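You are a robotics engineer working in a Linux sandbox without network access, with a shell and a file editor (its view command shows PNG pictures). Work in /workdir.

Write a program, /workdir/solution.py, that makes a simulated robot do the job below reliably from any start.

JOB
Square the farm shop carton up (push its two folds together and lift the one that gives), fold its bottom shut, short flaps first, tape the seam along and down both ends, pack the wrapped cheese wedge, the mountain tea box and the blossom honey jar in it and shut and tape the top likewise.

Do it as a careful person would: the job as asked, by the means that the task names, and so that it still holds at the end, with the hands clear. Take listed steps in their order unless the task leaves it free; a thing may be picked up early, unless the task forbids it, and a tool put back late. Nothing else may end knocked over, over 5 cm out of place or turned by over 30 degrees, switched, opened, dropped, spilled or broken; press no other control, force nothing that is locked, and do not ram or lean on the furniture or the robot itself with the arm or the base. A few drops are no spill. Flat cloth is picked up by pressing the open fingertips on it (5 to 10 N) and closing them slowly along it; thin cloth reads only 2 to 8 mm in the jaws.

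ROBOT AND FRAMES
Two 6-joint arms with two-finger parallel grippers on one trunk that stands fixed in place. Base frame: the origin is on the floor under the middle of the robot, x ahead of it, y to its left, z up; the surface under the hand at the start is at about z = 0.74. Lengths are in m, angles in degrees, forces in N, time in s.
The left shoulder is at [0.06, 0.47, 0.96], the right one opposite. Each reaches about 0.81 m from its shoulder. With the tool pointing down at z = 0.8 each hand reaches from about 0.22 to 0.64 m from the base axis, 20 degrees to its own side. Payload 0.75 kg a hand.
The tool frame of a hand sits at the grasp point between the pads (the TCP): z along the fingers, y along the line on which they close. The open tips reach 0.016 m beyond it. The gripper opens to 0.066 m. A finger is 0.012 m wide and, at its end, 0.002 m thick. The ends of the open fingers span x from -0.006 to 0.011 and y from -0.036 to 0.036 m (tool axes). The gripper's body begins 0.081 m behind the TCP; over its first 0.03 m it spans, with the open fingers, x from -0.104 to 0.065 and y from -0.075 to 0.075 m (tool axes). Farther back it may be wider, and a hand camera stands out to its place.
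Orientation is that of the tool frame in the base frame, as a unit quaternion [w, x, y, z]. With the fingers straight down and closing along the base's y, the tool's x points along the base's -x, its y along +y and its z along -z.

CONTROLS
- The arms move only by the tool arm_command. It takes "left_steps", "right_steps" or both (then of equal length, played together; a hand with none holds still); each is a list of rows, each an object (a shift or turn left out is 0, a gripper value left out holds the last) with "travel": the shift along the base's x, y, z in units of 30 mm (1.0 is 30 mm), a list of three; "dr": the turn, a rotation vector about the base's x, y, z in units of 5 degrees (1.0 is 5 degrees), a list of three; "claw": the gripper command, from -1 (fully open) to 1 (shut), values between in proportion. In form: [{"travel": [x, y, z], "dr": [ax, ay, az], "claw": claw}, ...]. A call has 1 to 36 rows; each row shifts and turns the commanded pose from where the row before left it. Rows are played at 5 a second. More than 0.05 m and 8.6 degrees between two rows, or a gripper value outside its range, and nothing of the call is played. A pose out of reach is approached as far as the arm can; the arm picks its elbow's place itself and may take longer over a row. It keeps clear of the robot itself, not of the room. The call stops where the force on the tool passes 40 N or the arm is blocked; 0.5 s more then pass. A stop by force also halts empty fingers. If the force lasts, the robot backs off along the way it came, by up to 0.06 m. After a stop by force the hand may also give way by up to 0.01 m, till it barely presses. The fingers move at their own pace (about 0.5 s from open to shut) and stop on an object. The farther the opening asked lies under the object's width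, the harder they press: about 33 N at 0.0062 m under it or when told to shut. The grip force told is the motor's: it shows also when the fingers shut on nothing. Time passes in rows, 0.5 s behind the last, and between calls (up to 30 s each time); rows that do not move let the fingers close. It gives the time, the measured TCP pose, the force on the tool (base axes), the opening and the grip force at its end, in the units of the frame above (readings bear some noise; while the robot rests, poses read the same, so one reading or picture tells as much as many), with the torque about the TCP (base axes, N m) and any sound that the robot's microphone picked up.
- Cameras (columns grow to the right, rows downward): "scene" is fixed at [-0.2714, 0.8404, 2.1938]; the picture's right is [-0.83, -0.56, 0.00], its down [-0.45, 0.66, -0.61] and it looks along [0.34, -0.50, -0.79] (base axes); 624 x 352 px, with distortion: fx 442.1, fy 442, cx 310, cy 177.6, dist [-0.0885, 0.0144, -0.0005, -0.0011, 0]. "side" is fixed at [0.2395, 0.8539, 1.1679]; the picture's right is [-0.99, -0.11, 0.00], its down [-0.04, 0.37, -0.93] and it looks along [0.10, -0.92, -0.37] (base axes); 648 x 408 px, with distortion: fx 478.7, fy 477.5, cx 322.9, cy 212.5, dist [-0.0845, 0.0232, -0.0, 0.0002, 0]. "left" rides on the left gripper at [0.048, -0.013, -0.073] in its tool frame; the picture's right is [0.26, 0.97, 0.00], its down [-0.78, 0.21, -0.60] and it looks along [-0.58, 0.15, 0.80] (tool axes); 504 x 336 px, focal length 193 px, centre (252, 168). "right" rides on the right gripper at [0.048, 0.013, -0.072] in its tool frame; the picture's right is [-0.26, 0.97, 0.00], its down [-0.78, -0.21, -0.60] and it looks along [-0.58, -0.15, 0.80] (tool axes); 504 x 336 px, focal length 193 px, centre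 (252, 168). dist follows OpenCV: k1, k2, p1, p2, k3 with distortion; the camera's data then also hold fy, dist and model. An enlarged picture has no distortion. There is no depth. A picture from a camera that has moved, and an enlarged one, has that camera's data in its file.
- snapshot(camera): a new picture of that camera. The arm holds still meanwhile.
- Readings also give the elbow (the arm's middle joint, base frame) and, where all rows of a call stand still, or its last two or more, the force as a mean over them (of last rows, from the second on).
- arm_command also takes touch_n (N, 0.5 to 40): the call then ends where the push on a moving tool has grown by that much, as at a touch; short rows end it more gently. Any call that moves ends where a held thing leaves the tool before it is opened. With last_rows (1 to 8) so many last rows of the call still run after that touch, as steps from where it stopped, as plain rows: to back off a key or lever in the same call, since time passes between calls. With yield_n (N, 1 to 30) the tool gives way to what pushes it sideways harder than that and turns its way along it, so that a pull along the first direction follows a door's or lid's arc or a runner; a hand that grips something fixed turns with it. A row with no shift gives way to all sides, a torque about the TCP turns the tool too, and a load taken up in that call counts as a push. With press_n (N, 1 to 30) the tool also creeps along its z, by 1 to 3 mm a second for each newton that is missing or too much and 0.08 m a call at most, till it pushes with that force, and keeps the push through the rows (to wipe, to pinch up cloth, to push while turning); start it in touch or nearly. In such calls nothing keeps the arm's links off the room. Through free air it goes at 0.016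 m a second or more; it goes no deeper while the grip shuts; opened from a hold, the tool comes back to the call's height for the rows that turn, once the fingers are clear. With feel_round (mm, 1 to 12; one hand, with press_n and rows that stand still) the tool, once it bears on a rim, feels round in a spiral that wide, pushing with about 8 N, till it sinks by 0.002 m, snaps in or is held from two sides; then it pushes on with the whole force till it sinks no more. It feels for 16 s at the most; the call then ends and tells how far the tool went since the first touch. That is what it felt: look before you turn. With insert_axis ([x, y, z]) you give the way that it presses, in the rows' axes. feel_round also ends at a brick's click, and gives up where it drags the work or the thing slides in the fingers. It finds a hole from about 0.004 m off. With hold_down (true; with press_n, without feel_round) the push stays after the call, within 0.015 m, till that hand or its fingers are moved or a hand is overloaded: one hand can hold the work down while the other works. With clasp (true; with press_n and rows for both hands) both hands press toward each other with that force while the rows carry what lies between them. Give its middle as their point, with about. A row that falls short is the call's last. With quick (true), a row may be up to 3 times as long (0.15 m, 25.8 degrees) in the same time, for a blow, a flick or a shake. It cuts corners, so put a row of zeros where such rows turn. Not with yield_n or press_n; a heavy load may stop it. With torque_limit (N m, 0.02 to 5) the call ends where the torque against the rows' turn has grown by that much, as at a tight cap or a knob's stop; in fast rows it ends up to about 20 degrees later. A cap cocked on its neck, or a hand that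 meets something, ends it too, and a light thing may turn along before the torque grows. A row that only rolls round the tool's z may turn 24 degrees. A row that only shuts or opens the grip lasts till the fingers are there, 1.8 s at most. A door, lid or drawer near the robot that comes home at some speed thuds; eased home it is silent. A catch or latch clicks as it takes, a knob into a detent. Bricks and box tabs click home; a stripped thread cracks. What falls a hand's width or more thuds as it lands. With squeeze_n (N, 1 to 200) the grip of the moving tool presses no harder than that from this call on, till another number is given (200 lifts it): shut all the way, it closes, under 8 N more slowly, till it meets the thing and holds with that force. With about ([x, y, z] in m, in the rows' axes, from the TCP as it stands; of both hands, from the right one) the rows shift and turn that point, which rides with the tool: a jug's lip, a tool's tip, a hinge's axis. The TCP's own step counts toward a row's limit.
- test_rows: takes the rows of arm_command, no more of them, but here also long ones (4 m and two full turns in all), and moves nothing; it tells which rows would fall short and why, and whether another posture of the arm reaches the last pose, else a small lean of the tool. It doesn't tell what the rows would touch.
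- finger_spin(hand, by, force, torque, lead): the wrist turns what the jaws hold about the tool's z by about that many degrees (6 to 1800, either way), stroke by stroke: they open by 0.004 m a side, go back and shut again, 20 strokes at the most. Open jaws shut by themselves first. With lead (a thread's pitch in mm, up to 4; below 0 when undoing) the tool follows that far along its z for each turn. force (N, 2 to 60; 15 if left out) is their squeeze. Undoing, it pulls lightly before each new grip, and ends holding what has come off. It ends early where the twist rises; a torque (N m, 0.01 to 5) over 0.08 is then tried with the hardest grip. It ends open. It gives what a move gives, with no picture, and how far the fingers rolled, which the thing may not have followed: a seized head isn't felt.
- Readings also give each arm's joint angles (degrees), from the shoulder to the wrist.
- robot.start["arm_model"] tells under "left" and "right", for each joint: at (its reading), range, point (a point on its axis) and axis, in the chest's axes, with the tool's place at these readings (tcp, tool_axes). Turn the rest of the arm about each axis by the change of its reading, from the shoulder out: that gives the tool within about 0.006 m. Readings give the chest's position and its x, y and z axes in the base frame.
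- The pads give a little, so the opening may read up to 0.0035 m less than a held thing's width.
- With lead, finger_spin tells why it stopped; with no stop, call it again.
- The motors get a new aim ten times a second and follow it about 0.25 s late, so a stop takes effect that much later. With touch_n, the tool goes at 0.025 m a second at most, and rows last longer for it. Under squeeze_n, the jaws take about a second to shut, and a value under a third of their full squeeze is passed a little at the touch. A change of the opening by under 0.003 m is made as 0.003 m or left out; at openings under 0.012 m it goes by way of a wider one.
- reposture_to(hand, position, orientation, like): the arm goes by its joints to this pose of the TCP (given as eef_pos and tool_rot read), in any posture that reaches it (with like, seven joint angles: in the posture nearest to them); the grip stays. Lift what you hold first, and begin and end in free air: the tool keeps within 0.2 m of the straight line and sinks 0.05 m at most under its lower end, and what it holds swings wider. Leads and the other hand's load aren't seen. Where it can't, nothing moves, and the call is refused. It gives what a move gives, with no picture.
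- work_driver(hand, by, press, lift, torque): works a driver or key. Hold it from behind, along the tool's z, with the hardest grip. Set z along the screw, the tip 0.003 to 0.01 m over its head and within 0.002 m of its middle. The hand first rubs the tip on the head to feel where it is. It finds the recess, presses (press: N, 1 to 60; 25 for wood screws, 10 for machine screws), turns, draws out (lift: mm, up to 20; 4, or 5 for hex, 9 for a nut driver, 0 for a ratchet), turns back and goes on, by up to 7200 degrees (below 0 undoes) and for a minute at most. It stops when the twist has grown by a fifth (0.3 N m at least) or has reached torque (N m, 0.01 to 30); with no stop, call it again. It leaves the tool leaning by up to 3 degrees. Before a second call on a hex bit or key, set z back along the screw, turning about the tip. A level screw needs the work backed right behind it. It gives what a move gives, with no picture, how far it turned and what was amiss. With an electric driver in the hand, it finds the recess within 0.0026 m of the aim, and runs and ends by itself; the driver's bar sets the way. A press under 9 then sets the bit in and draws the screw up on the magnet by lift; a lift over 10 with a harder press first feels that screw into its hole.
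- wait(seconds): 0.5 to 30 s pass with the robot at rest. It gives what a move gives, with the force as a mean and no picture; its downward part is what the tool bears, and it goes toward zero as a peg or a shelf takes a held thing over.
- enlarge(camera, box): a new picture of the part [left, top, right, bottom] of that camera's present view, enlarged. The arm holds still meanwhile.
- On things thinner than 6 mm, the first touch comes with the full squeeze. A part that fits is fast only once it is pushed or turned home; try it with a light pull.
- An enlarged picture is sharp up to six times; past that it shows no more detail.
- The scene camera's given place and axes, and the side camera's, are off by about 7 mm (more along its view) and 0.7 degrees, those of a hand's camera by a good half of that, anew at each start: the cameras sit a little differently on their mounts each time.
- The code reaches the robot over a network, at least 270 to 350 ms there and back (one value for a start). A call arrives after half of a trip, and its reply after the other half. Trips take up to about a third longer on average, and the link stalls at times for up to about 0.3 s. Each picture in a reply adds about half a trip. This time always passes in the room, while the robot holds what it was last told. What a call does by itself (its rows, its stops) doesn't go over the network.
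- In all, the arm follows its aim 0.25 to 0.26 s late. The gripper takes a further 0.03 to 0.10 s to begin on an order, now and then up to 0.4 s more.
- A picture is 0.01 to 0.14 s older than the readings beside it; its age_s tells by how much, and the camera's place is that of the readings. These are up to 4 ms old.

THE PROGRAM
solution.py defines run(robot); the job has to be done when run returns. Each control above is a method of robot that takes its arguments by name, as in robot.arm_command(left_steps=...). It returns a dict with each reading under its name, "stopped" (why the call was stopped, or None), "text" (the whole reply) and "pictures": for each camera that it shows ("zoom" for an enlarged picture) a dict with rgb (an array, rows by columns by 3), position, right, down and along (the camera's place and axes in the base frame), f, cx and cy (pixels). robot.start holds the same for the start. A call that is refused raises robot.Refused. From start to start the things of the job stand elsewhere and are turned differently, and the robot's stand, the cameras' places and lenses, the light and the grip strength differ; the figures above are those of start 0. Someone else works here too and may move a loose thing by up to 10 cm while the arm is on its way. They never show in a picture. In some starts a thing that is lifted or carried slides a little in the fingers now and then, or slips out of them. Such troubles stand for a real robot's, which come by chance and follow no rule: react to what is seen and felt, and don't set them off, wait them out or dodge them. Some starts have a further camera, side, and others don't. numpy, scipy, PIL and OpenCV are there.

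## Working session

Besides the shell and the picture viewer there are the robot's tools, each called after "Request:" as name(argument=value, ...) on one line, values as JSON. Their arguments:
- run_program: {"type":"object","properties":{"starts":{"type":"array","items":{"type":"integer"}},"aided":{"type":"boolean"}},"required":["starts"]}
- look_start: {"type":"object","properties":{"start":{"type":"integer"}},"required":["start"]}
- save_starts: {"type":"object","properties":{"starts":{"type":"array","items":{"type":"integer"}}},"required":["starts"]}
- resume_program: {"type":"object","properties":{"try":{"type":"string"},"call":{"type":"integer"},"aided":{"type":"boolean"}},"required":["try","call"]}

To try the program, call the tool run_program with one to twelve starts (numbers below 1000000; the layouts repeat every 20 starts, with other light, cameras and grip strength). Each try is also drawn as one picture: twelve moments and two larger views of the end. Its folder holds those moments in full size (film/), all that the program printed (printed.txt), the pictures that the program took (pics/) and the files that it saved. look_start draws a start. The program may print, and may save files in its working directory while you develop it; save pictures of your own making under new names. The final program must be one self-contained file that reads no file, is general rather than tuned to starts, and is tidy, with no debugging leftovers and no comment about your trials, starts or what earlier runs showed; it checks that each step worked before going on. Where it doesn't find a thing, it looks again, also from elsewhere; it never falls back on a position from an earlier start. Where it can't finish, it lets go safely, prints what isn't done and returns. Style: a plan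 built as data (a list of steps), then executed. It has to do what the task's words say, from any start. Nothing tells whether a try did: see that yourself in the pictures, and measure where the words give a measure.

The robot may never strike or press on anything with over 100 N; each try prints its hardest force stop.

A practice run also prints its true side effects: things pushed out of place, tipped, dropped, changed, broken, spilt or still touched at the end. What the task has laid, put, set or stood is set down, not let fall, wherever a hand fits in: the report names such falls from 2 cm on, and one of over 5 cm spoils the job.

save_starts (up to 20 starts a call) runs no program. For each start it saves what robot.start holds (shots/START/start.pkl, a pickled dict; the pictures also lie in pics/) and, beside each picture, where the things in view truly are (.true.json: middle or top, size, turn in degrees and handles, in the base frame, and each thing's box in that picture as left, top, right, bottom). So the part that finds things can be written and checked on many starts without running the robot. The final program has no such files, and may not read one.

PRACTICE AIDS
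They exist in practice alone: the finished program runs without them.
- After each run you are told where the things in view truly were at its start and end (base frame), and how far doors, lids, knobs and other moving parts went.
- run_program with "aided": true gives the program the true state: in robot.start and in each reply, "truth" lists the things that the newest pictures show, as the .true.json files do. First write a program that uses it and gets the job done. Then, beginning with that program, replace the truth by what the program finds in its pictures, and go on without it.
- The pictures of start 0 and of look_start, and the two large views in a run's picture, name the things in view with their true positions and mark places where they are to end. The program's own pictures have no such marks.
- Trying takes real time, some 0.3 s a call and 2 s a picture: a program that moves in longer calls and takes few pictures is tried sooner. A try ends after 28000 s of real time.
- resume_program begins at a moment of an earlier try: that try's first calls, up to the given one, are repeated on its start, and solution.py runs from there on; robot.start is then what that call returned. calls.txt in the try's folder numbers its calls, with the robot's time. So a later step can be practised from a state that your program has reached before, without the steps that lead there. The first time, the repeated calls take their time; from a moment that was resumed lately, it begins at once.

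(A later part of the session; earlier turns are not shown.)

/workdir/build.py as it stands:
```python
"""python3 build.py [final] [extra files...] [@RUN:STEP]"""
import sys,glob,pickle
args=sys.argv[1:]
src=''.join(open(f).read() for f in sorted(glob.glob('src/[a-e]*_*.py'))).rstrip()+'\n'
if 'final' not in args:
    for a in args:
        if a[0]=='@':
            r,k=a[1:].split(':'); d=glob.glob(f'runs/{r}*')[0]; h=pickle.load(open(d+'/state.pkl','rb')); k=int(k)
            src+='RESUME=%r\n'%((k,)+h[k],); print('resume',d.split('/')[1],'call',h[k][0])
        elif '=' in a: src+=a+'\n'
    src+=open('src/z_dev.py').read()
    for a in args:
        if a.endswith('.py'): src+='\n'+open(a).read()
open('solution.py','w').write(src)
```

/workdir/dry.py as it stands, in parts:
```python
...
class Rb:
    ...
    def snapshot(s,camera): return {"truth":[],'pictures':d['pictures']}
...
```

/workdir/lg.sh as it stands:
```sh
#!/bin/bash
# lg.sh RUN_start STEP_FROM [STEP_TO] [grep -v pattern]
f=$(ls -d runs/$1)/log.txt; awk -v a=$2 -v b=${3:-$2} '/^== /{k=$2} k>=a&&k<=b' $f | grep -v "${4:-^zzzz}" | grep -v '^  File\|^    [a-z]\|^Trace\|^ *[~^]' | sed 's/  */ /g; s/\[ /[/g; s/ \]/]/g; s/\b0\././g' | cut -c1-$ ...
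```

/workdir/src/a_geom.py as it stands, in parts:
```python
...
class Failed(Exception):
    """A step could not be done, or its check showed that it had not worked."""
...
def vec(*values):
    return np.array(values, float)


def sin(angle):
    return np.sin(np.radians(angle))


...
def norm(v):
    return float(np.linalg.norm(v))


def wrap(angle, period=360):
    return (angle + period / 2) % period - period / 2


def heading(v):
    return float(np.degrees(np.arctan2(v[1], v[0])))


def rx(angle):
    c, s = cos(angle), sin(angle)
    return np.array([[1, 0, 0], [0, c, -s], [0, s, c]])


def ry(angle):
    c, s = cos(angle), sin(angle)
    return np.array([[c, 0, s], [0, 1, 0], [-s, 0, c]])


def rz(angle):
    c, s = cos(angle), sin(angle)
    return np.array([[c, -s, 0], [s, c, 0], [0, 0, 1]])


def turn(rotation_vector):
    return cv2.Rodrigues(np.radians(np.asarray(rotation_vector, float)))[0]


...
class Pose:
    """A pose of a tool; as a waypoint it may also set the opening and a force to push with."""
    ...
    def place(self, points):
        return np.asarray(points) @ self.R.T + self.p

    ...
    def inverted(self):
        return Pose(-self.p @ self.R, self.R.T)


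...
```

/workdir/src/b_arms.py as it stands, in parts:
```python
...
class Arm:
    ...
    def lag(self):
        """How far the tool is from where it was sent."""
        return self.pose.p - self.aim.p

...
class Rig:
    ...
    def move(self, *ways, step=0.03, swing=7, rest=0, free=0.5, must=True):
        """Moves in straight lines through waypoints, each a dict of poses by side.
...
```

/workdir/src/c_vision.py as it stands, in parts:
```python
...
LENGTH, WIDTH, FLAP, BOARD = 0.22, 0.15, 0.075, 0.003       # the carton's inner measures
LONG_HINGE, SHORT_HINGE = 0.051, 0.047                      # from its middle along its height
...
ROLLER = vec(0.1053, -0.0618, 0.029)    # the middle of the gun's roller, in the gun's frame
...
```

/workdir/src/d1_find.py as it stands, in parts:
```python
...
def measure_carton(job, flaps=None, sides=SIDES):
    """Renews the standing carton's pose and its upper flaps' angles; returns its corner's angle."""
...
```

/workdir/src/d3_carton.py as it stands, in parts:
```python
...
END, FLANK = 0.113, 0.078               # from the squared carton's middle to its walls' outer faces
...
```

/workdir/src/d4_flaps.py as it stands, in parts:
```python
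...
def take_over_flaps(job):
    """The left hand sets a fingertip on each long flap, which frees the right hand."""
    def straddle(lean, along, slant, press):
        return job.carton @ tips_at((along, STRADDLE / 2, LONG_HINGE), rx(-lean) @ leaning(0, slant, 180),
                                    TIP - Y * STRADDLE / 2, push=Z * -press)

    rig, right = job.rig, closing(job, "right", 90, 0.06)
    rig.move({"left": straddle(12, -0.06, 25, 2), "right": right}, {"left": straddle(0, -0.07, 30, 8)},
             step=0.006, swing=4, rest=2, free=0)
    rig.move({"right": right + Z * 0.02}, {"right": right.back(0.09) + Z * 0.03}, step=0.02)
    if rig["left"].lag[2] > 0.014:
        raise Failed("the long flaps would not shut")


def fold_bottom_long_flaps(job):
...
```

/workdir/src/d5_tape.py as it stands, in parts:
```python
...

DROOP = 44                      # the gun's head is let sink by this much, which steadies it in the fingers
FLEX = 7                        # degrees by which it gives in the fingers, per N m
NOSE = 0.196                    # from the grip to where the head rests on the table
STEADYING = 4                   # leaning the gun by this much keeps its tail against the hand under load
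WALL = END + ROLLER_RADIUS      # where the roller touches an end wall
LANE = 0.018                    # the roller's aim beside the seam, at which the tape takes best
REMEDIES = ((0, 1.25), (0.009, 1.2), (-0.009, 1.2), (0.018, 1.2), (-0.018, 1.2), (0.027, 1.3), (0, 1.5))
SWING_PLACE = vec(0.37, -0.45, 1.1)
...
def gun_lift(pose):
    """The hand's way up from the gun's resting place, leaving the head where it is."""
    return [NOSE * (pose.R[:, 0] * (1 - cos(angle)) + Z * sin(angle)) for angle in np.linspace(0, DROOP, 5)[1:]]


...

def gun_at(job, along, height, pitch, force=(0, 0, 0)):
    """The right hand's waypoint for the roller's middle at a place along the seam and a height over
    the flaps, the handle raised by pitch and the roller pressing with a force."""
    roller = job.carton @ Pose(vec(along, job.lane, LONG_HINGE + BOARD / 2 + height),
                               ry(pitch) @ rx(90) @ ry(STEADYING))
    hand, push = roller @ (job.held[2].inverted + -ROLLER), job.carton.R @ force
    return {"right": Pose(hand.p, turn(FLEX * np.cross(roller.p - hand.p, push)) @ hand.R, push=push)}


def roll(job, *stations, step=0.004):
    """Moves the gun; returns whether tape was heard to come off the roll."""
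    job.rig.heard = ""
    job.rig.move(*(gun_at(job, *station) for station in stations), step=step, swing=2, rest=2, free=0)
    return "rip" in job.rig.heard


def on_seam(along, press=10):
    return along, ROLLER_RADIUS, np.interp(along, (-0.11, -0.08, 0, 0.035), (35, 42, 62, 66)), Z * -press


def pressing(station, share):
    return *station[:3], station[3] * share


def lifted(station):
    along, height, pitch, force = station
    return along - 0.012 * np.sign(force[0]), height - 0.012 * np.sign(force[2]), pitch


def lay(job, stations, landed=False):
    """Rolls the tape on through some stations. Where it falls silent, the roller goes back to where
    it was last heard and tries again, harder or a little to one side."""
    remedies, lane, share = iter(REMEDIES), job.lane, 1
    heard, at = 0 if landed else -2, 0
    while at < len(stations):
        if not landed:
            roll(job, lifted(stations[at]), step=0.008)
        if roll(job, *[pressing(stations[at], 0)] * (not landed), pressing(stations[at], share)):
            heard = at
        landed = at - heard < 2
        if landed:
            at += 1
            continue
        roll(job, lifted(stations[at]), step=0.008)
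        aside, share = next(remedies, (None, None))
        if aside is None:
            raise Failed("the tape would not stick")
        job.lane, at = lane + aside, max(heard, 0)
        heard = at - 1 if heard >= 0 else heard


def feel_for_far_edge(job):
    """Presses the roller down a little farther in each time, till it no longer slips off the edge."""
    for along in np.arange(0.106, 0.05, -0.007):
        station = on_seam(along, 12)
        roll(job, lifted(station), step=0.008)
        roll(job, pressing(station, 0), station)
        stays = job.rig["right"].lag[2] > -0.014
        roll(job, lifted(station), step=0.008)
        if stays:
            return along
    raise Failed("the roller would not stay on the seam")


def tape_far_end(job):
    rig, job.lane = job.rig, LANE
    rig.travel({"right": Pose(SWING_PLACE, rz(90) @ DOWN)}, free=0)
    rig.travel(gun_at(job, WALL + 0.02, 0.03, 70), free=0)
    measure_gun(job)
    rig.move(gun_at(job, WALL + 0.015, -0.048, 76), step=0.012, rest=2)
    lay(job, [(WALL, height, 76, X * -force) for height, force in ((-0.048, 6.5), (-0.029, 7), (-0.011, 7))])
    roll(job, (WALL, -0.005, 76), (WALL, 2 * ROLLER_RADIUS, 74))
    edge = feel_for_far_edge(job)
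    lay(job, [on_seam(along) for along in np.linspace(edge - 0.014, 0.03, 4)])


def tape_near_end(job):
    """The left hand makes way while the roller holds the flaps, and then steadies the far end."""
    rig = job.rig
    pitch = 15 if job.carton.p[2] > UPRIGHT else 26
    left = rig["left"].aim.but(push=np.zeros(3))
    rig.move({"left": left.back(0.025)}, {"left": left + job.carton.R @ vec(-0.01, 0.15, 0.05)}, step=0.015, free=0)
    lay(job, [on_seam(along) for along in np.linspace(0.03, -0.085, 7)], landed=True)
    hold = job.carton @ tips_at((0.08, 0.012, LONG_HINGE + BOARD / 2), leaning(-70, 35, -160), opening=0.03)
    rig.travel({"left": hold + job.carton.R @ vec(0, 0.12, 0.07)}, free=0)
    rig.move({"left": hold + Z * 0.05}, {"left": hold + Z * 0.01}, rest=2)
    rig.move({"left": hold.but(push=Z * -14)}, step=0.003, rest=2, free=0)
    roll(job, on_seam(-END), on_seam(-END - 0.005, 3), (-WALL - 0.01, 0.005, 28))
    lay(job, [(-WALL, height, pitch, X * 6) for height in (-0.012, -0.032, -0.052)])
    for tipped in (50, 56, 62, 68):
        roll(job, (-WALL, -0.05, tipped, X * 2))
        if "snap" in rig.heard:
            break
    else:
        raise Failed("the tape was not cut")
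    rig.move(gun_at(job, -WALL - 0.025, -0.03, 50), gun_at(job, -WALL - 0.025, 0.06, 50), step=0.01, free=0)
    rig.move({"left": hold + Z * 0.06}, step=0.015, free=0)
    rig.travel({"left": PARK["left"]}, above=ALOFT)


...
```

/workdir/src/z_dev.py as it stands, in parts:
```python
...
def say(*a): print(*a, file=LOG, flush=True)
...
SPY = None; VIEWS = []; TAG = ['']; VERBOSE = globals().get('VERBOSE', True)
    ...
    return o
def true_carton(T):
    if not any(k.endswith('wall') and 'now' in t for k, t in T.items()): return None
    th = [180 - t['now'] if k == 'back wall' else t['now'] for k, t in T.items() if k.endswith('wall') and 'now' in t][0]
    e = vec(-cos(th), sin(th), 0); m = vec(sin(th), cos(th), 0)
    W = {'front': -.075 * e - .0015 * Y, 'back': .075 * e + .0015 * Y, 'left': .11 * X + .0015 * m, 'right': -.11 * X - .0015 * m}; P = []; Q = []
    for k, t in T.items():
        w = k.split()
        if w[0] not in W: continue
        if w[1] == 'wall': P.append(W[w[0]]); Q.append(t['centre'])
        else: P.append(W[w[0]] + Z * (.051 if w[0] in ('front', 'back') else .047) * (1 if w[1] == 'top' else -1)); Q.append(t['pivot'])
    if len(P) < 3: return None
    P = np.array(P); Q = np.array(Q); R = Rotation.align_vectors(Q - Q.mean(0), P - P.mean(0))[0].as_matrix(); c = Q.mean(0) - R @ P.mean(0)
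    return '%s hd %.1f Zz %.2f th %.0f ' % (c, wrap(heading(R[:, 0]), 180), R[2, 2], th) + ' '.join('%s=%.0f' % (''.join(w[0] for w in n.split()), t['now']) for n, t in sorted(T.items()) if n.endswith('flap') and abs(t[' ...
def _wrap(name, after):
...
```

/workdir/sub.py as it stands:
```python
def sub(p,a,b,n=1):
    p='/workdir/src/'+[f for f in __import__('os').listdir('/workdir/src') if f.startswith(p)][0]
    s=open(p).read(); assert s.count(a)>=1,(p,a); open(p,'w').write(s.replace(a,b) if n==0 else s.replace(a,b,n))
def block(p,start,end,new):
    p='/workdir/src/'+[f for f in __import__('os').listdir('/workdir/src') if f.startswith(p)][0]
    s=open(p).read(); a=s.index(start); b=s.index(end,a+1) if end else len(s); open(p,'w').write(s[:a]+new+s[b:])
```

```bash
cd /workdir
cat > /tmp/ed.py <<'EOF'
from sub import *
sub('d5','''STEADYING = 4                   # leaning the gun by this much keeps its tail against the hand under load
''','''HEAD_WEIGHT = 3                 # as if it hung at the roller
''')
sub('d5','DROOP = 44                      # the gun\'s head is let sink by this much, which steadies it in the fingers',
 'DROOP = 44                      # the gun\'s head sinks by this much, till its tail bears on the hand')
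sub('d5','np.linspace(0, DROOP, 5)[1:]]','np.linspace(0, DROOP + 8, 5)[1:]]')
sub('d5','LANE = 0.018 ','LANE = 0.016 ')
block('d5','def gun_at','def roll(','''def gun_at(job, along, height, pitch, force=(0, 0, 0)):
    """The right hand's waypoint for the roller's middle at a place along the seam and a height over
    the flaps, the handle raised by pitch and the roller pressing with a force. The gun leans on the
    roller's right end, so that the load keeps its tail against the hand."""
    facing, lean = (np.interp(along, (-WALL, -END, END, WALL), values) for values in ((-90, 0, 0, 90), (11, 8, 8, 5)))
    surface = ry(facing)
    roller = job.carton @ Pose(vec(along, job.lane, LONG_HINGE + BOARD / 2 + height) + surface[:, 2] * 0.025 * sin(lean),
                               turn(lean * surface[:, 0]) @ ry(pitch) @ rx(90))
    hand, push = roller @ (job.held[2].inverted + -ROLLER), job.carton.R @ force
    flex = turn(FLEX * np.cross(roller.p - hand.p, push + Z * HEAD_WEIGHT))
    return {"right": Pose(hand.p, flex @ hand.R, push=push)}


''')
block('d5','def lay(','def feel_for','''def lay(job, stations, landed=False):
    """Rolls the tape on through some stations. Where it falls silent, the roller goes back to where
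    it was last heard and tries again, harder or a little to one side."""
    remedies, lane, share = iter(REMEDIES), job.lane, 1
    at, heard, silent = 0, 0, 0 if landed else 1
    while at < len(stations):
        if not landed:
            roll(job, lifted(stations[at]), step=0.008)
        if roll(job, *[pressing(stations[at], 0)] * (not landed), pressing(stations[at], share)):
            heard, silent = at, 0
        else:
            silent += 1
        landed = silent < 2
        if landed:
            at += 1
            continue
        roll(job, lifted(stations[at]), step=0.008)
        aside, share = next(remedies, (None, None))
        if aside is None:
            raise Failed("the tape would not stick")
        job.lane, at, silent = lane + aside, heard, 0


''')
sub('d5','for height in (-0.012, -0.032, -0.052)])','for height in (-0.009, -0.028, -0.05)])')
sub('d4','''        raise Failed("the long flaps would not shut")
''','''        raise Failed("the long flaps would not shut")
    measure_carton(job, (90, 90, 90, 90), ["right"])
''')
sub('z_dev','''def true_carton(T):
    if not''','''def true_carton(T, raw=False):
    if not''')
sub('z_dev','''    return '%s hd''','''    if raw: return c, R
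    return '%s hd''')
EOF
python3 /tmp/ed.py
cat > x/w.py <<'EOF'
VERBOSE = globals().get('V', False)
def where(job):
    SPY.snapshot(camera='scene'); T = SPY.fresh; t = T['red tape gun']; c = np.array(t['centre']); h = np.array(t['handles'][0])
    R = (job.rig['right'].pose @ job.held[2]).R; a = R @ vec(.0934, .017, 0); R = Rotation.align_vectors([c - h], [a])[0].as_matrix() @ R
    r = c + R @ (ROLLER - vec(-.0367, -.0098, .029)); k = true_carton(T, True)
    if k is None: return '?'
    F = Pose(k[0], rz(wrap(heading(k[1][:, 0]), 180))); G = F.R.T @ R
    return 'at %s psi %.0f ax %s dC %s' % ((F.inverted.place(r) * 1000 - (0, 0, 52.5)).round().astype(int), heading([G[0, 0], -G[2, 0]]), (G[[0, 2], 2] * 57).round().astype(int), ((F.p - job.carton.p) @ F.R * 1000)[:2].round().astype(int))
def roll(job, *w, step=.004):
    job.rig.heard = ""
    job.rig.move(*(gun_at(job, *x) for x in w), step=step, swing=2, rest=2, free=0); h = job.rig.heard; v = np.hstack(w[-1]); a = job.rig['right']
    if len(v) > 3 or job.rig.heard: say('c%d' % SPY.n, '%.0f %.0f %.0f f%.1f' % (v[0] * 1000, job.lane * 1000, v[1] * 1000, norm(v[3:])), 'e', (a.lag @ job.carton.R * 1000).round().astype(int), 'M %.1f' % SPY.last['right_moment'][1], 'w%.0f' % (a.opening * 1000), where(job) if globals().get('WHERE', 1) else '', h)
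    return h.count('rip')
EOF
sed -n 1,200p dry2.py | cut -c1-200
```

```text
"""kinematic dry run of solution.py with vision replaced by nominal values: python3 dry2.py [starts]"""
import sys,os,pickle,types,numpy as np,time,glob,json
from scipy.spatial.transform import Rotation as Ro
def things(s):
    T={}
    for k in glob.glob(f'/workdir/shots/{s}/**/*.true.json',recursive=True):
        d=json.load(open(k)); d=d if isinstance(d,list) else d.get('things',d)
        for t in d: T[t['name']]=t
    T.setdefault('red tape gun',{'centre':[0.394,-0.536,0.769],'yaw':10.0}); T.setdefault('farm shop carton',{'centre':[.386,-.197,.74],'yaw':-102.6})
    return T
def dry(st):
    d=pickle.load(open(f'/workdir/shots/{st}/start.pkl','rb')); T=things(st); os.makedirs('/tmp/dry',exist_ok=True); os.chdir('/tmp/dry')
    S=types.ModuleType('S'); sys.modules['S']=S; exec(compile(open('/workdir/solution.py').read(),'solution.py','exec'),S.__dict__)
    W={th:np.r_[T[n]['centre'][:2],T[n]['yaw']] for n,th in(('wrapped cheese wedge',S.CHEESE),('mountain tea box',S.TEA),('blossom honey jar',S.JAR),('red tape gun',S.GUN),('farm shop carton',S.FLAT_C
    W[S.GUN][:2]+=(S.rz(W[S.GUN][2])@[.0367,.0098,0])[:2]; c=W[S.FLAT_CARTON]; c[:2]+=(S.rz(c[2])@[.075,0,0])[:2]; c[2]+=90
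    S.Rig.look=lambda self,side:types.SimpleNamespace(truth={},tool=self[side].pose)
    def search(views,th,known=None):
        if known is not None: W[th]=np.array(known,float)
        return W[th].copy()
    S.search=search; S.likely_places=lambda v,th:[W[th]]; S.covered=lambda *a:np.zeros(1)
    S.calibrate=lambda rig,v,g:types.SimpleNamespace(values=g,support=1); S.fit_carton=lambda v,sh,g,sp:g[-1]
    sb=S.slide_box
    def slide(job,th):
        r=sb(job,th)
        return r
    mv=S.Rig.move
    def mg(job): job.rig['right'].contact=job.held[2].place(S.ROLLER)
    S.measure_gun=mg
    pu=S.pick_up; width=[0.003]
    def pick(job,side,th,*a): width[0]=th.grip_width; S.say('   pick',side,th.name,job.places[th]); r=pu(job,side,th,*a); width[0]=0.003; return r
    S.pick_up=pick
    fd=S.find
    def find(job,*th):
        f=sys._getframe(1)
        if f.f_code.co_name=='slide_box': W[th[0]]=W[th[0]]+f.f_locals['shift']; S.say('   slid',th[0].name,f.f_locals['side'],f.f_locals['tilt'],f.f_locals['shift'])
        return fd(job,*th)
    S.find=find
    lim=np.array([(-170,170),(-100,68),(20,170),(-170,170),(8,122),(-172,172)])
    class Rb:
        Refused=ValueError
        def __init__(s):
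            s.r=dict(d,stopped=None,text='chest axes ]] heard: rip snap',clock=0); s.start=dict(s.r); s.bad={}
            s.P={h:S.Pose(np.array(d[h+'_eef_pos']),Ro.from_quat(np.roll(d[h+'_tool_rot'],-1)).as_matrix()) for h in('left','right')}
        def arm_command(s,**k):
            n=max(len(k.get(h+'_steps',[])) for h in('left','right')); bad=set(); gap=1
            for i in range(n):
              for h in('left','right'):
                if h+'_steps' not in k: continue
                row=k[h+'_steps'][i]; q0=S.inverse(h,s.P[h])
                P=S.Pose(s.P[h].p+0.03*np.array(row.get('travel',[0,0,0])),S.turn(5*np.array(row.get('dr',[0,0,0])))@s.P[h].R); q=S.inverse(h,P)
                if q is None: bad.add(h+' reach'); P=S.raised(h,P,0); q=S.inverse(h,P)
                s.P[h]=P
                for j in np.where((q<lim[:,0])|(q>lim[:,1]))[0]: bad.add('%s q%d=%d'%(h,j+1,round(q[j]/5)*5))
                if np.abs(q-q0).max()>25: bad.add(h+' jump')
                s.r[h+'_eef_pos']=P.p; s.r[h+'_tool_rot']=np.roll(Ro.from_matrix(P.R).as_quat(),1); s.r[h+'_joint angles']=np.insert(q*S.JOINT_SIGN[h],2,0)
                if 'claw' in row: s.r[h+'_grip_width']=max((1-row['claw'])*0.033,width[0])
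              gap=min(gap,np.linalg.norm(s.P['left'].place(H)[:,None]-s.P['right'].place(H),axis=2).min())
            if gap<.03: bad.add('gap %.3f'%gap)
            if bad: S.say('   !!! c%d'%(S.SPY.n+1),sorted(bad))
            s.r['clock']+=0.2*n+1
            return dict(s.r,text='chest axes ]]'+(' heard: rip snap' if sys._getframe(5).f_code.co_name=='roll' or sys._getframe(6).f_code.co_name=='roll' else ''))
        def wait(s,**k): return dict(s.r,text='')
    H=np.r_[S.HAND_POINTS[16:],S.block([-.092,-.05],[-.022,.022],[-.1,-.143])]
    S.JOINT_PLAY*=0; S.JOINT_SAG*=0; S.JOINT_GIVE*=0
    t=time.time(); rb=Rb(); S.run(rb); print(st,'cpu %.0f'%(time.time()-t),'clock %.0f'%rb.r['clock'])
    for l in open('log.txt'):
        if l.startswith('=='): cur=l.strip()
        if '!!!' in l or 'slid ' in l or ('pick' in l and '-v' in sys.argv): print('  ',cur[:22],l.strip())
for a in sys.argv[1:]:
    if a.isdigit(): dry(int(a))
```

```bash
cd /workdir; cat > /tmp/ed.py <<'EOF'
from sub import *
sub('d5','at, heard, silent = 0, 0, 0 if landed else 1','at, heard, due = 0, 0, 2 * landed')
sub('d5','''            heard, silent = at, 0
        else:
            silent += 1
        landed = silent < 2
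''','''            heard, due = at, at + 2
        landed = at < due
''')
sub('d5','job.lane, at, silent = lane + aside, heard, 0','job.lane, at = lane + aside, heard')
EOF
python3 /tmp/ed.py; python3 build.py; python3 dry2.py 10 2>&1 | tail -20
```

```text
calls 298
10 cpu 5 clock 1088
   == 5 fold the bottom's !!! c89 ['gap 0.027']
```

```bash
cd /workdir; python3 build.py x/w.py
```

```text
(no output)
```

Request:
run_program(starts=[3,8], aided=true)

```text
start 3: the program ran to its end; ended at 780 s after 294 calls; force stops 0; side effects: parcel back bottom is still touched; parcel gun is still touched; picture: runs/067_start3/film.png
truly, at the start (base frame, m): wrapped cheese wedge middle [0.381, 0.008, 0.76], turned -59.0 degrees; farm shop carton inside top [0.343, -0.194, 0.818], turned -103.0 degrees; mountain tea box middle [0.609, 0.056, 0.76], turned 54.0 degrees; blossom honey jar middle [0.504, 0.011, 0.771], turned -97.0 degrees; farm shop carton left wall middle [0.395, -0.17, 0.748], turned to 2.0 degrees (shut 90.0, open 0.0); farm shop carton left bottom flap middle [0.312, -0.151, 0.748], turned to 0.0 degrees (shut 90.0, open 0.0); farm shop carton front bottom flap middle [0.3, -0.184, 0.742], turned to 0.0 degrees (shut 90.0, open 0.0); farm shop carton back wall middle [0.353, -0.35, 0.751], turned to 178.0 degrees (shut 90.0, open 0.0); farm shop carton back bottom flap middle [0.266, -0.33, 0.751], turned to 0.0 degrees (shut 90.0, open 0.0); farm shop carton left top flap middle [0.477, -0.189, 0.748], turned to 0.0 degrees (shut 90.0, open 0.0); farm shop carton front top flap middle [0.473, -0.224, 0.742], turned to 0.0 degrees (shut 90.0, open 0.0); farm shop carton right wall middle [0.345, -0.385, 0.744], turned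 to 2.0 degrees (shut 90.0, open 0.0); farm shop carton back top flap middle [0.439, -0.37, 0.751], turned to 0.0 degrees (shut 90.0, open 0.0); farm shop carton right bottom flap middle [0.262, -0.365, 0.744], turned to -0.0 degrees (shut 90.0, open 0.0); farm shop carton right top flap middle [0.428, -0.404, 0.744], turned to -0.0 degrees (shut 90.0, open 0.0); leaflet middle [0.691, -0.281, 0.873], turned -90.0 degrees
truly, at the end (base frame, m): farm shop carton middle [0.329, -0.098, 0.866], turned -18.0 degrees; wrapped cheese wedge middle [0.579, 0.252, 0.76], turned -1.0 degrees; farm shop carton inside top [0.353, -0.025, 0.911], turned -18.0 degrees; mountain tea box middle [0.579, 0.158, 0.76], turned 0.0 degrees; blossom honey jar middle [0.26, 0.199, 0.771], turned -66.0 degrees; farm shop carton right bottom flap middle [0.42, -0.049, 0.912], turned to 91.8 degrees (shut 90.0, open 0.0); farm shop carton back bottom flap middle [0.36, 0.013, 0.917], turned to 90.5 degrees (shut 90.0, open 0.0); red tape gun middle [0.251, 0.007, 1.062], turned -36.0 degrees; farm shop carton right wall middle [0.456, -0.059, 0.866], turned to 92.2 degrees (shut 90.0, open 0.0); farm shop carton front bottom flap middle [0.341, -0.062, 0.917], turned to 90.3 degrees (shut 90.0, open 0.0); farm shop carton back wall middle [0.372, 0.049, 0.866], turned to 87.8 degrees (shut 90.0, open 0.0); farm shop carton left bottom flap middle [0.281, 0.0, 0.91], turned to 95.3 degrees (shut 90.0, open 0.0); farm shop carton right top flap middle [0.456, -0.06, 0.781], turned to 0.0 degrees (shut 90.0, open 0.0); farm shop carton back top flap middle [0.372, 0.051, 0.778], turned to -2.8 degrees (shut 90.0, open 0.0); farm shop carton left wall middle [0.244, 0.011, 0.866], turned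 to 92.2 degrees (shut 90.0, open 0.0); farm shop carton front top flap middle [0.33, -0.096, 0.778], turned to 4.1 degrees (shut 90.0, open 0.0)
truly, parts that move: farm shop carton left wall turns from 90 (shut) to 0 (open) degrees: 2 at the start, 2 to 135 on the way, 92.2 at the end; farm shop carton left bottom flap turns from 90 (shut) to 0 (open) degrees: 0 at the start, 0 to 156.8 on the way, 95.3 at the end; farm shop carton front bottom flap turns from 90 (shut) to 0 (open) degrees: 0 at the start, -1.3 to 90.4 on the way, 90.3 at the end; farm shop carton back wall turns from 90 (shut) to 0 (open) degrees: 178 at the start, 45 to 178 on the way, 87.8 at the end; farm shop carton back bottom flap turns from 90 (shut) to 0 (open) degrees: 0 at the start, 0 to 90.5 on the way, 90.5 at the end; farm shop carton left top flap turns from 90 (shut) to 0 (open) degrees: 0 at the start, 0 to 0 on the way, -0 at the end; farm shop carton front top flap turns from 90 (shut) to 0 (open) degrees: 0 at the start, 0 to 4.6 on the way, 4.1 at the end; farm shop carton right wall turns from 90 (shut) to 0 (open) degrees: 2 at the start, 2 to 135 on the way, 92.2 at the end
FAILED 10 tape the bottom's seam and near end Failed('the tape was not cut')
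calls 294

start 8: the program ran to its end; ended at 720 s after 278 calls; force stops 0; side effects: parcel back bottom is still touched; parcel gun is still touched; picture: runs/067_start8/film.png
truly, at the start (base frame, m): farm shop carton middle [0.356, -0.258, 0.742], turned -128.0 degrees; wrapped cheese wedge middle [0.397, 0.005, 0.76], turned 82.0 degrees; farm shop carton inside top [0.321, -0.231, 0.818], turned -128.0 degrees; mountain tea box middle [0.523, 0.071, 0.76], turned -74.0 degrees; blossom honey jar middle [0.296, -0.066, 0.771], turned 18.0 degrees; farm shop carton back wall middle [0.264, -0.376, 0.751], turned to 178.0 degrees (shut 90.0, open 0.0); farm shop carton back top flap middle [0.334, -0.431, 0.751], turned to 0.0 degrees (shut 90.0, open 0.0); farm shop carton back bottom flap middle [0.194, -0.322, 0.751], turned to 0.0 degrees (shut 90.0, open 0.0); farm shop carton left bottom flap middle [0.311, -0.178, 0.748], turned to 0.0 degrees (shut 90.0, open 0.0); farm shop carton left wall middle [0.378, -0.23, 0.748], turned to 2.0 degrees (shut 90.0, open 0.0); farm shop carton front top flap middle [0.426, -0.313, 0.742], turned to 0.0 degrees (shut 90.0, open 0.0); farm shop carton front bottom flap middle [0.286, -0.203, 0.742], turned to 0.0 degrees (shut 90.0, open 0.0); farm shop carton left top flap middle [0.445, -0.282, 0.748], turned to 0.0 degrees (shut 90.0, open 0.0); leaflet middle [0.647, -0.309, 0.873], turned -101.0 degrees
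truly, at the end (base frame, m): farm shop carton middle [0.323, -0.093, 0.866], turned -18.0 degrees; wrapped cheese wedge middle [0.566, 0.255, 0.76], turned 60.0 degrees; farm shop carton inside top [0.347, -0.02, 0.911], turned -18.0 degrees; mountain tea box middle [0.248, 0.202, 0.76], turned 90.0 degrees; blossom honey jar middle [0.566, 0.092, 0.771], turned -48.0 degrees; farm shop carton right bottom flap middle [0.414, -0.044, 0.911], turned to 93.0 degrees (shut 90.0, open 0.0); farm shop carton back bottom flap middle [0.354, 0.018, 0.917], turned to 90.5 degrees (shut 90.0, open 0.0); red tape gun middle [0.103, 0.044, 1.004], turned -7.0 degrees; farm shop carton front bottom flap middle [0.335, -0.057, 0.917], turned to 90.3 degrees (shut 90.0, open 0.0); farm shop carton back wall middle [0.366, 0.054, 0.866], turned to 87.9 degrees (shut 90.0, open 0.0); farm shop carton left bottom flap middle [0.275, 0.005, 0.91], turned to 94.8 degrees (shut 90.0, open 0.0); farm shop carton right top flap middle [0.451, -0.054, 0.781], turned to 0.0 degrees (shut 90.0, open 0.0); farm shop carton back top flap middle [0.366, 0.056, 0.778], turned to -2.6 degrees (shut 90.0, open 0.0); farm shop carton front top flap middle [0.324, -0.09, 0.778], turned to 4.4 degrees (shut 90.0, open 0.0); farm shop carton left wall middle [0.238, 0.016, 0.866], turned to 92.1 degrees (shut 90.0, open 0.0); farm shop carton left top flap middle [0.238, 0.016, 0.781], turned to -0.2 degrees (shut 90.0, open 0.0)
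truly, parts that move: farm shop carton back wall turns from 90 (shut) to 0 (open) degrees: 178 at the start, 45 to 178 on the way, 87.9 at the end; farm shop carton back top flap turns from 90 (shut) to 0 (open) degrees: 0 at the start, -2.7 to 0.5 on the way, -2.6 at the end; farm shop carton back bottom flap turns from 90 (shut) to 0 (open) degrees: 0 at the start, 0 to 90.5 on the way, 90.5 at the end; farm shop carton left bottom flap turns from 90 (shut) to 0 (open) degrees: 0 at the start, 0 to 156.1 on the way, 94.8 at the end; farm shop carton left wall turns from 90 (shut) to 0 (open) degrees: 2 at the start, 2 to 135 on the way, 92.1 at the end; farm shop carton front top flap turns from 90 (shut) to 0 (open) degrees: 0 at the start, 0 to 4.6 on the way, 4.4 at the end; farm shop carton front bottom flap turns from 90 (shut) to 0 (open) degrees: 0 at the start, -1.6 to 90.4 on the way, 90.3 at the end; farm shop carton left top flap turns from 90 (shut) to 0 (open) degrees: 0 at the start, -0.2 to 0 on the way, -0.2 at the end
FAILED 10 tape the bottom's seam and near end Failed('the tape would not stick')
calls 278
```

```bash
cd /workdir; cat > tp.sh <<'EOF'
#!/bin/bash
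# tp.sh RUN_start : taping lines
W=${W:-130} ./lg.sh $1 ${2:-7} ${3:-30} "TEXT None\|search" 
EOF
chmod +x tp.sh; ./tp.sh 067_start3; ./tp.sh 067_start8 | cut -c1-110
```

```text
== 7 fold the bottom's long flaps (call 182)
 TRUE c189 [.358 -.017 .868] hd -18.0 Zz -1.00 th 92 bbf=90 fbf=90 lbf=95 rbf=92
 carton [.357 -.013 -17.765 88.059 88.642 83.152 86.384 90.145] support [.81]
== 8 take the tape gun (call 189)
== 9 tape the bottom's far end (call 204)
 GUN c208 roller(tool) [.145 .035 .134] droop 45 err mm [-2. 9. -6.] [-. 11. -7.]
c211 125 16 -48 f6.5 e [-2 0 1] M -.9 w23 at [125 18 -41] psi 78 ax [-3 0] dC [-3 -8] : rip
c213 125 16 -29 f7.0 e [-4 1 0] M -.8 w23 at [124 18 -24] psi 78 ax [-2 0] dC [-3 -8] 
c215 125 16 -11 f7.0 e [-4 2 1] M -.6 w23 at [124 18 -5] psi 78 ax [-2 0] dC [-3 -8] 
c218 137 16 -48 f0.0 e [-1 2 -9] M .3 w22 at [150 17 -51] psi 75 ax [-4 0] dC [-3 -8] : snap
c220 125 16 -48 f8.1 e [-3 0 0] M -1.1 w23 at [124 17 -44] psi 79 ax [-2 1] dC [-3 -9] : rip
c222 125 16 -29 f8.8 e [-3 0 -2] M -1.2 w23 at [124 18 -26] psi 79 ax [-1 0] dC [-4 -9] : rip
c224 125 16 -11 f8.8 e [-2 0 -3] M -1.0 w23 at [124 18 -9] psi 79 ax [-2 0] dC [-4 -10] : rip
c228 106 16 12 f12.0 e [12 -5 -24] M -.6 w22 at [125 -3 -8] psi 67 ax [1 -4] dC [-4 -10] 
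c232 99 16 12 f12.0 e [12 -6 -21] M -.7 w22 at [124 -1 -4] psi 65 ax [1 -4] dC [-4 -10] : rip
c236 92 16 12 f12.0 e [0 1 -4] M -.7 w22 at [99 13 12] psi 67 ax [2 -6] dC [-4 -10] 
c240 78 16 12 f10.0 e [0 0 -4] M -.5 w22 at [88 13 12] psi 66 ax [2 -6] dC [-4 -10] : rip
c242 62 16 12 f10.0 e [4 -2 -6] M -.4 w22 at [79 9 12] psi 65 ax [2 -6] dC [-4 -10] 
c244 46 16 12 f10.0 e [4 -3 -7] M -.5 w22 at [69 6 12] psi 64 ax [2 -5] dC [-4 -10] : rip
c246 30 16 12 f10.0 e [5 -3 -7] M -.2 w22 at [53 5 12] psi 63 ax [2 -5] dC [-4 -10] : rip
== 10 tape the bottom's seam and near end (call 247)
c249 30 16 12 f10.0 e [4 -3 -7] M -.3 w22 at [52 4 12] psi 63 ax [2 -5] dC [-4 -9] 
c251 11 16 12 f10.0 e [3 -3 -7] M -.3 w22 at [30 5 12] psi 61 ax [2 -5] dC [-4 -9] : rip
c253 -8 16 12 f10.0 e [3 -3 -7] M -.3 w22 at [9 3 11] psi 59 ax [1 -5] dC [-4 -9] : rip
c255 -28 16 12 f10.0 e [2 -3 -9] M -.5 w22 at [-9 5 11] psi 53 ax [2 -5] dC [-4 -8] : rip
c257 -47 16 12 f10.0 e [2 -3 -11] M -.4 w22 at [-27 3 11] psi 48 ax [1 -4] dC [-4 -8] : rip
c259 -66 16 12 f10.0 e [2 -2 -7] M -.2 w22 at [-51 3 11] psi 45 ax [0 -4] dC [-4 -8] : rip
c261 -85 16 12 f10.0 e [1 -2 -7] M -.2 w22 at [-74 4 10] psi 41 ax [0 -5] dC [-4 -8] : rip, rip
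c266 -135 16 5 f0.0 e [-1 -1 1] M .6 w22 at [-122 11 16] psi 26 ax [8 0] dC [-4 -12] : rip
c269 -125 16 -9 f6.0 e [18 2 1] M .7 w22 at [-90 3 16] psi 9 ax [5 0] dC [-4 -12] 
c273 -125 16 -9 f7.5 e [19 1 2] M .6 w22 at [-88 0 22] psi 8 ax [4 0] dC [-3 -12] : snap
c277 -125 25 -9 f7.2 e [20 1 1] M .6 w22 at [-88 11 16] psi 9 ax [5 0] dC [-3 -12] 
c281 -125 7 -9 f7.2 e [18 2 2] M .6 w22 at [-91 -7 17] psi 9 ax [5 0] dC [-3 -12] : rip
c283 -125 7 -28 f7.2 e [18 2 6] M .1 w22 at [-89 -7 10] psi 7 ax [5 1] dC [-3 -12] 
c285 -125 7 -50 f7.2 e [18 1 9] M -.4 w22 at [-84 -9 11] psi 1 ax [4 2] dC [-3 -12] : rip
c287 -125 7 -50 f2.0 e [8 3 16] M -1.0 w23 at [-61 -2 12] psi 31 ax [6 5] dC [-3 -12] : rip
c289 -125 7 -50 f2.0 e [4 3 19] M -1.0 w23 at [-60 -2 11] psi 37 ax [6 6] dC [-3 -12] 
c291 -125 7 -50 f2.0 e [-1 1 21] M -1.1 w24 at [-59 -2 11] psi 42 ax [7 6] dC [-3 -12] 
c293 -125 7 -50 f2.0 e [6 1 16] M -.6 w24 at [-43 -36 9] psi 45 ax [0 14] dC [-3 -13] 
<run_path>.Failed: the tape was not cut

== 7 fold the bottom's long flaps (call 157)
 TRUE c164 [.355 -.012 .868] hd -18.0 Zz -1.00 th 92 bbf=90 fbf=90 lbf=95 rbf=93
 carton [.361 -.012 -17.706 88.263 86.697 83.15 86.754 89.328] support [.89]
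== 8 take the tape gun (call 164)
== 9 tape the bottom's far end (call 180)
 GUN c184 roller(tool) [.15 .035 .13] droop 44 err mm [7. 5. -6.] [9. 7. -6.]
c187 125 16 -48 f6.5 e [0 -1 2] M -.8 w22 at [125 20 -41] psi 79 ax [-2 -1] dC [-13 -8] 
c191 125 16 -48 f8.1 e [0 0 2] M -1.1 w22 at [123 22 -42] psi 79 ax [-2 0] dC [-14 -10] 
c195 125 25 -48 f7.8 e [-1 0 2] M -1.1 w22 at [123 31 -43] psi 79 ax [-2 -1] dC [-14 -10] 
c199 125 7 -48 f7.8 e [-1 0 2] M -1.1 w22 at [126 13 -44] psi 79 ax [-2 -1] dC [-14 -10] : rip
c201 125 7 -29 f8.4 e [1 1 1] M -.9 w22 at [126 11 -26] psi 79 ax [-2 0] dC [-14 -10] : rip
c203 125 7 -11 f8.4 e [-1 0 2] M -1.0 w22 at [125 12 -8] psi 79 ax [-2 0] dC [-14 -10] : rip
c207 106 7 12 f12.0 e [11 -5 -19] M -.6 w21 at [127 -7 -4] psi 66 ax [1 -5] dC [-14 -10] 
c211 99 7 12 f12.0 e [12 -5 -18] M -.6 w21 at [123 -7 -2] psi 65 ax [1 -5] dC [-14 -10] 
c215 92 7 12 f12.0 e [1 1 -3] M -.5 w22 at [106 7 12] psi 65 ax [2 -7] dC [-14 -10] : rip
c219 78 7 12 f10.0 e [0 2 -4] M -.5 w22 at [91 9 13] psi 65 ax [2 -7] dC [-14 -10] : rip
c221 62 7 12 f10.0 e [5 -1 -5] M -.2 w22 at [86 4 12] psi 64 ax [2 -7] dC [-14 -10] 
c223 46 7 12 f10.0 e [7 -1 -6] M -.4 w22 at [69 4 12] psi 64 ax [2 -6] dC [-14 -10] : rip
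c225 30 7 12 f10.0 e [7 -2 -6] M -.4 w22 at [55 3 12] psi 63 ax [2 -6] dC [-14 -10] : rip
== 10 tape the bottom's seam and near end (call 226)
c228 30 7 12 f10.0 e [6 -2 -6] M -.4 w22 at [53 1 12] psi 64 ax [2 -6] dC [-14 -9] 
c230 11 7 12 f10.0 e [5 -1 -5] M -.4 w22 at [33 2 11] psi 61 ax [2 -6] dC [-14 -9] : rip
c232 -8 7 12 f10.0 e [5 -2 -4] M -.2 w22 at [9 1 11] psi 59 ax [1 -6] dC [-14 -9] : rip
c234 -28 7 12 f10.0 e [4 -1 -6] M -.4 w22 at [-8 2 12] psi 54 ax [2 -6] dC [-14 -8] : rip
c236 -47 7 12 f10.0 e [2 -2 -7] M -.4 w21 at [-28 2 12] psi 49 ax [2 -6] dC [-14 -8] : rip
c238 -66 7 12 f10.0 e [3 1 -5] M -.2 w22 at [-49 4 11] psi 45 ax [1 -6] dC [-14 -8] : rip
c240 -85 7 12 f10.0 e [4 -1 -4] M -.2 w22 at [-68 4 12] psi 41 ax [1 -6] dC [-14 -8] : rip
c245 -135 7 5 f0.0 e [1 -1 5] M .6 w22 at [-120 14 18] psi 27 ax [12 -1] dC [-14 -12] : rip
c248 -125 7 -9 f6.0 e [17 0 6] M .6 w22 at [-90 4 22] psi 9 ax [8 0] dC [-14 -12] 
c252 -125 7 -9 f7.5 e [19 0 6] M .6 w22 at [-85 2 25] psi 7 ax [8 0] dC [-14 -12] : snap
c256 -125 16 -9 f7.2 e [20 1 5] M .6 w22 at [-86 13 23] psi 8 ax [8 0] dC [-14 -12] 
c260 -125 -2 -9 f7.2 e [18 1 5] M .6 w22 at [-87 -7 24] psi 8 ax [8 0] dC [-14 -12] 
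c264 -125 25 -9 f7.2 e [20 1 5] M .6 w22 at [-85 20 23] psi 8 ax [8 0] dC [-14 -12] 
c268 -125 -11 -9 f7.2 e [18 0 5] M .7 w22 at [-87 -14 23] psi 8 ax [8 0] dC [-14 -12] 
c272 -125 34 -9 f7.8 e [23 2 4] M .6 w22 at [-82 29 25] psi 7 ax [8 0] dC [-14 -12] 
c276 -125 7 -9 f9.0 e [23 0 5] M .6 w22 at [-81 -1 28] psi 7 ax [7 1] dC [-13 -12] 
<run_path>.Failed: the tape would not stick
```

```bash
cd /workdir
cat > /tmp/ed.py <<'EOF'
from sub import *
block('d5','LANE = ','REMEDIES','''# From the near wall over the top to the far wall: the place along the seam, the way that the
# surface faces, the gun's lean, and the roller's aim beside the seam at which the tape takes best.
TRACK = vec((-WALL, -90, 11, 0.012), (-END, 0, 8, 0.016), (END, 0, 8, 0.016), (WALL, 90, 5, 0.004))
''')
block('d5','    facing, lean = ','    hand, push','''    facing, lean, lane = (np.interp(along, TRACK[:, 0], column) for column in TRACK.T[1:])
    ahead, _, normal = ry(facing).T
    middle = vec(along, lane + job.lane, LONG_HINGE + BOARD / 2 + height) + normal * 0.025 * sin(lean)
    roller = job.carton @ Pose(middle, turn(lean * ahead) @ ry(pitch) @ rx(90))
''')
sub('d5','rig, job.lane = job.rig, LANE','rig, job.lane = job.rig, 0')
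sub('d5','((-0.048, 6.5), (-0.029, 7), (-0.011, 7))','((-0.05, 7.5), (-0.032, 8.2), (-0.014, 8.2))')
sub('d5','REMEDIES = ((0, 1.25), (0.009, 1.2), (-0.009, 1.2), (0.018, 1.2), (-0.018, 1.2), (0.027, 1.3), (0, 1.5))',
 'REMEDIES = ((0, 1.15), (-0.009, 1.15), (0.009, 1.15), (-0.018, 1.15), (0.018, 1.15), (0, 1.4))')
sub('d5','def tape_far_end','''def feel_for_near_edge(job):
    """Rolls on till the roller drops over the edge, which shows where the near wall is."""
    arm = job.rig["right"]
    level = arm.lag[2]
    for along in np.arange(-0.094, -0.16, -0.007):
        roll(job, on_seam(along, 9))
        if arm.lag[2] < level - 0.007:
            job.carton += job.carton.R[:, 0] * (along + END + 0.006)
            return
    raise Failed("the roller did not come to the end of the seam")


def tape_far_end''')
block('d5','    roll(job, on_seam(-END), on_seam','    for tipped','''    feel_for_near_edge(job)
    lay(job, [(-WALL, height, pitch, X * 7) for height in (-0.018, -0.036, -0.055)])
''')
sub('d5','''np.interp(along, TRACK[:, 0], column) for column in TRACK.T[1:])''','''np.interp(along, TRACK[:, 0], column) for column in TRACK.T[1:])''')
EOF
python3 /tmp/ed.py; grep -n "lane" src/d1_find.py
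```

```text
16:        self.lane = None        # how far to the left of the seam the roller is aimed
```

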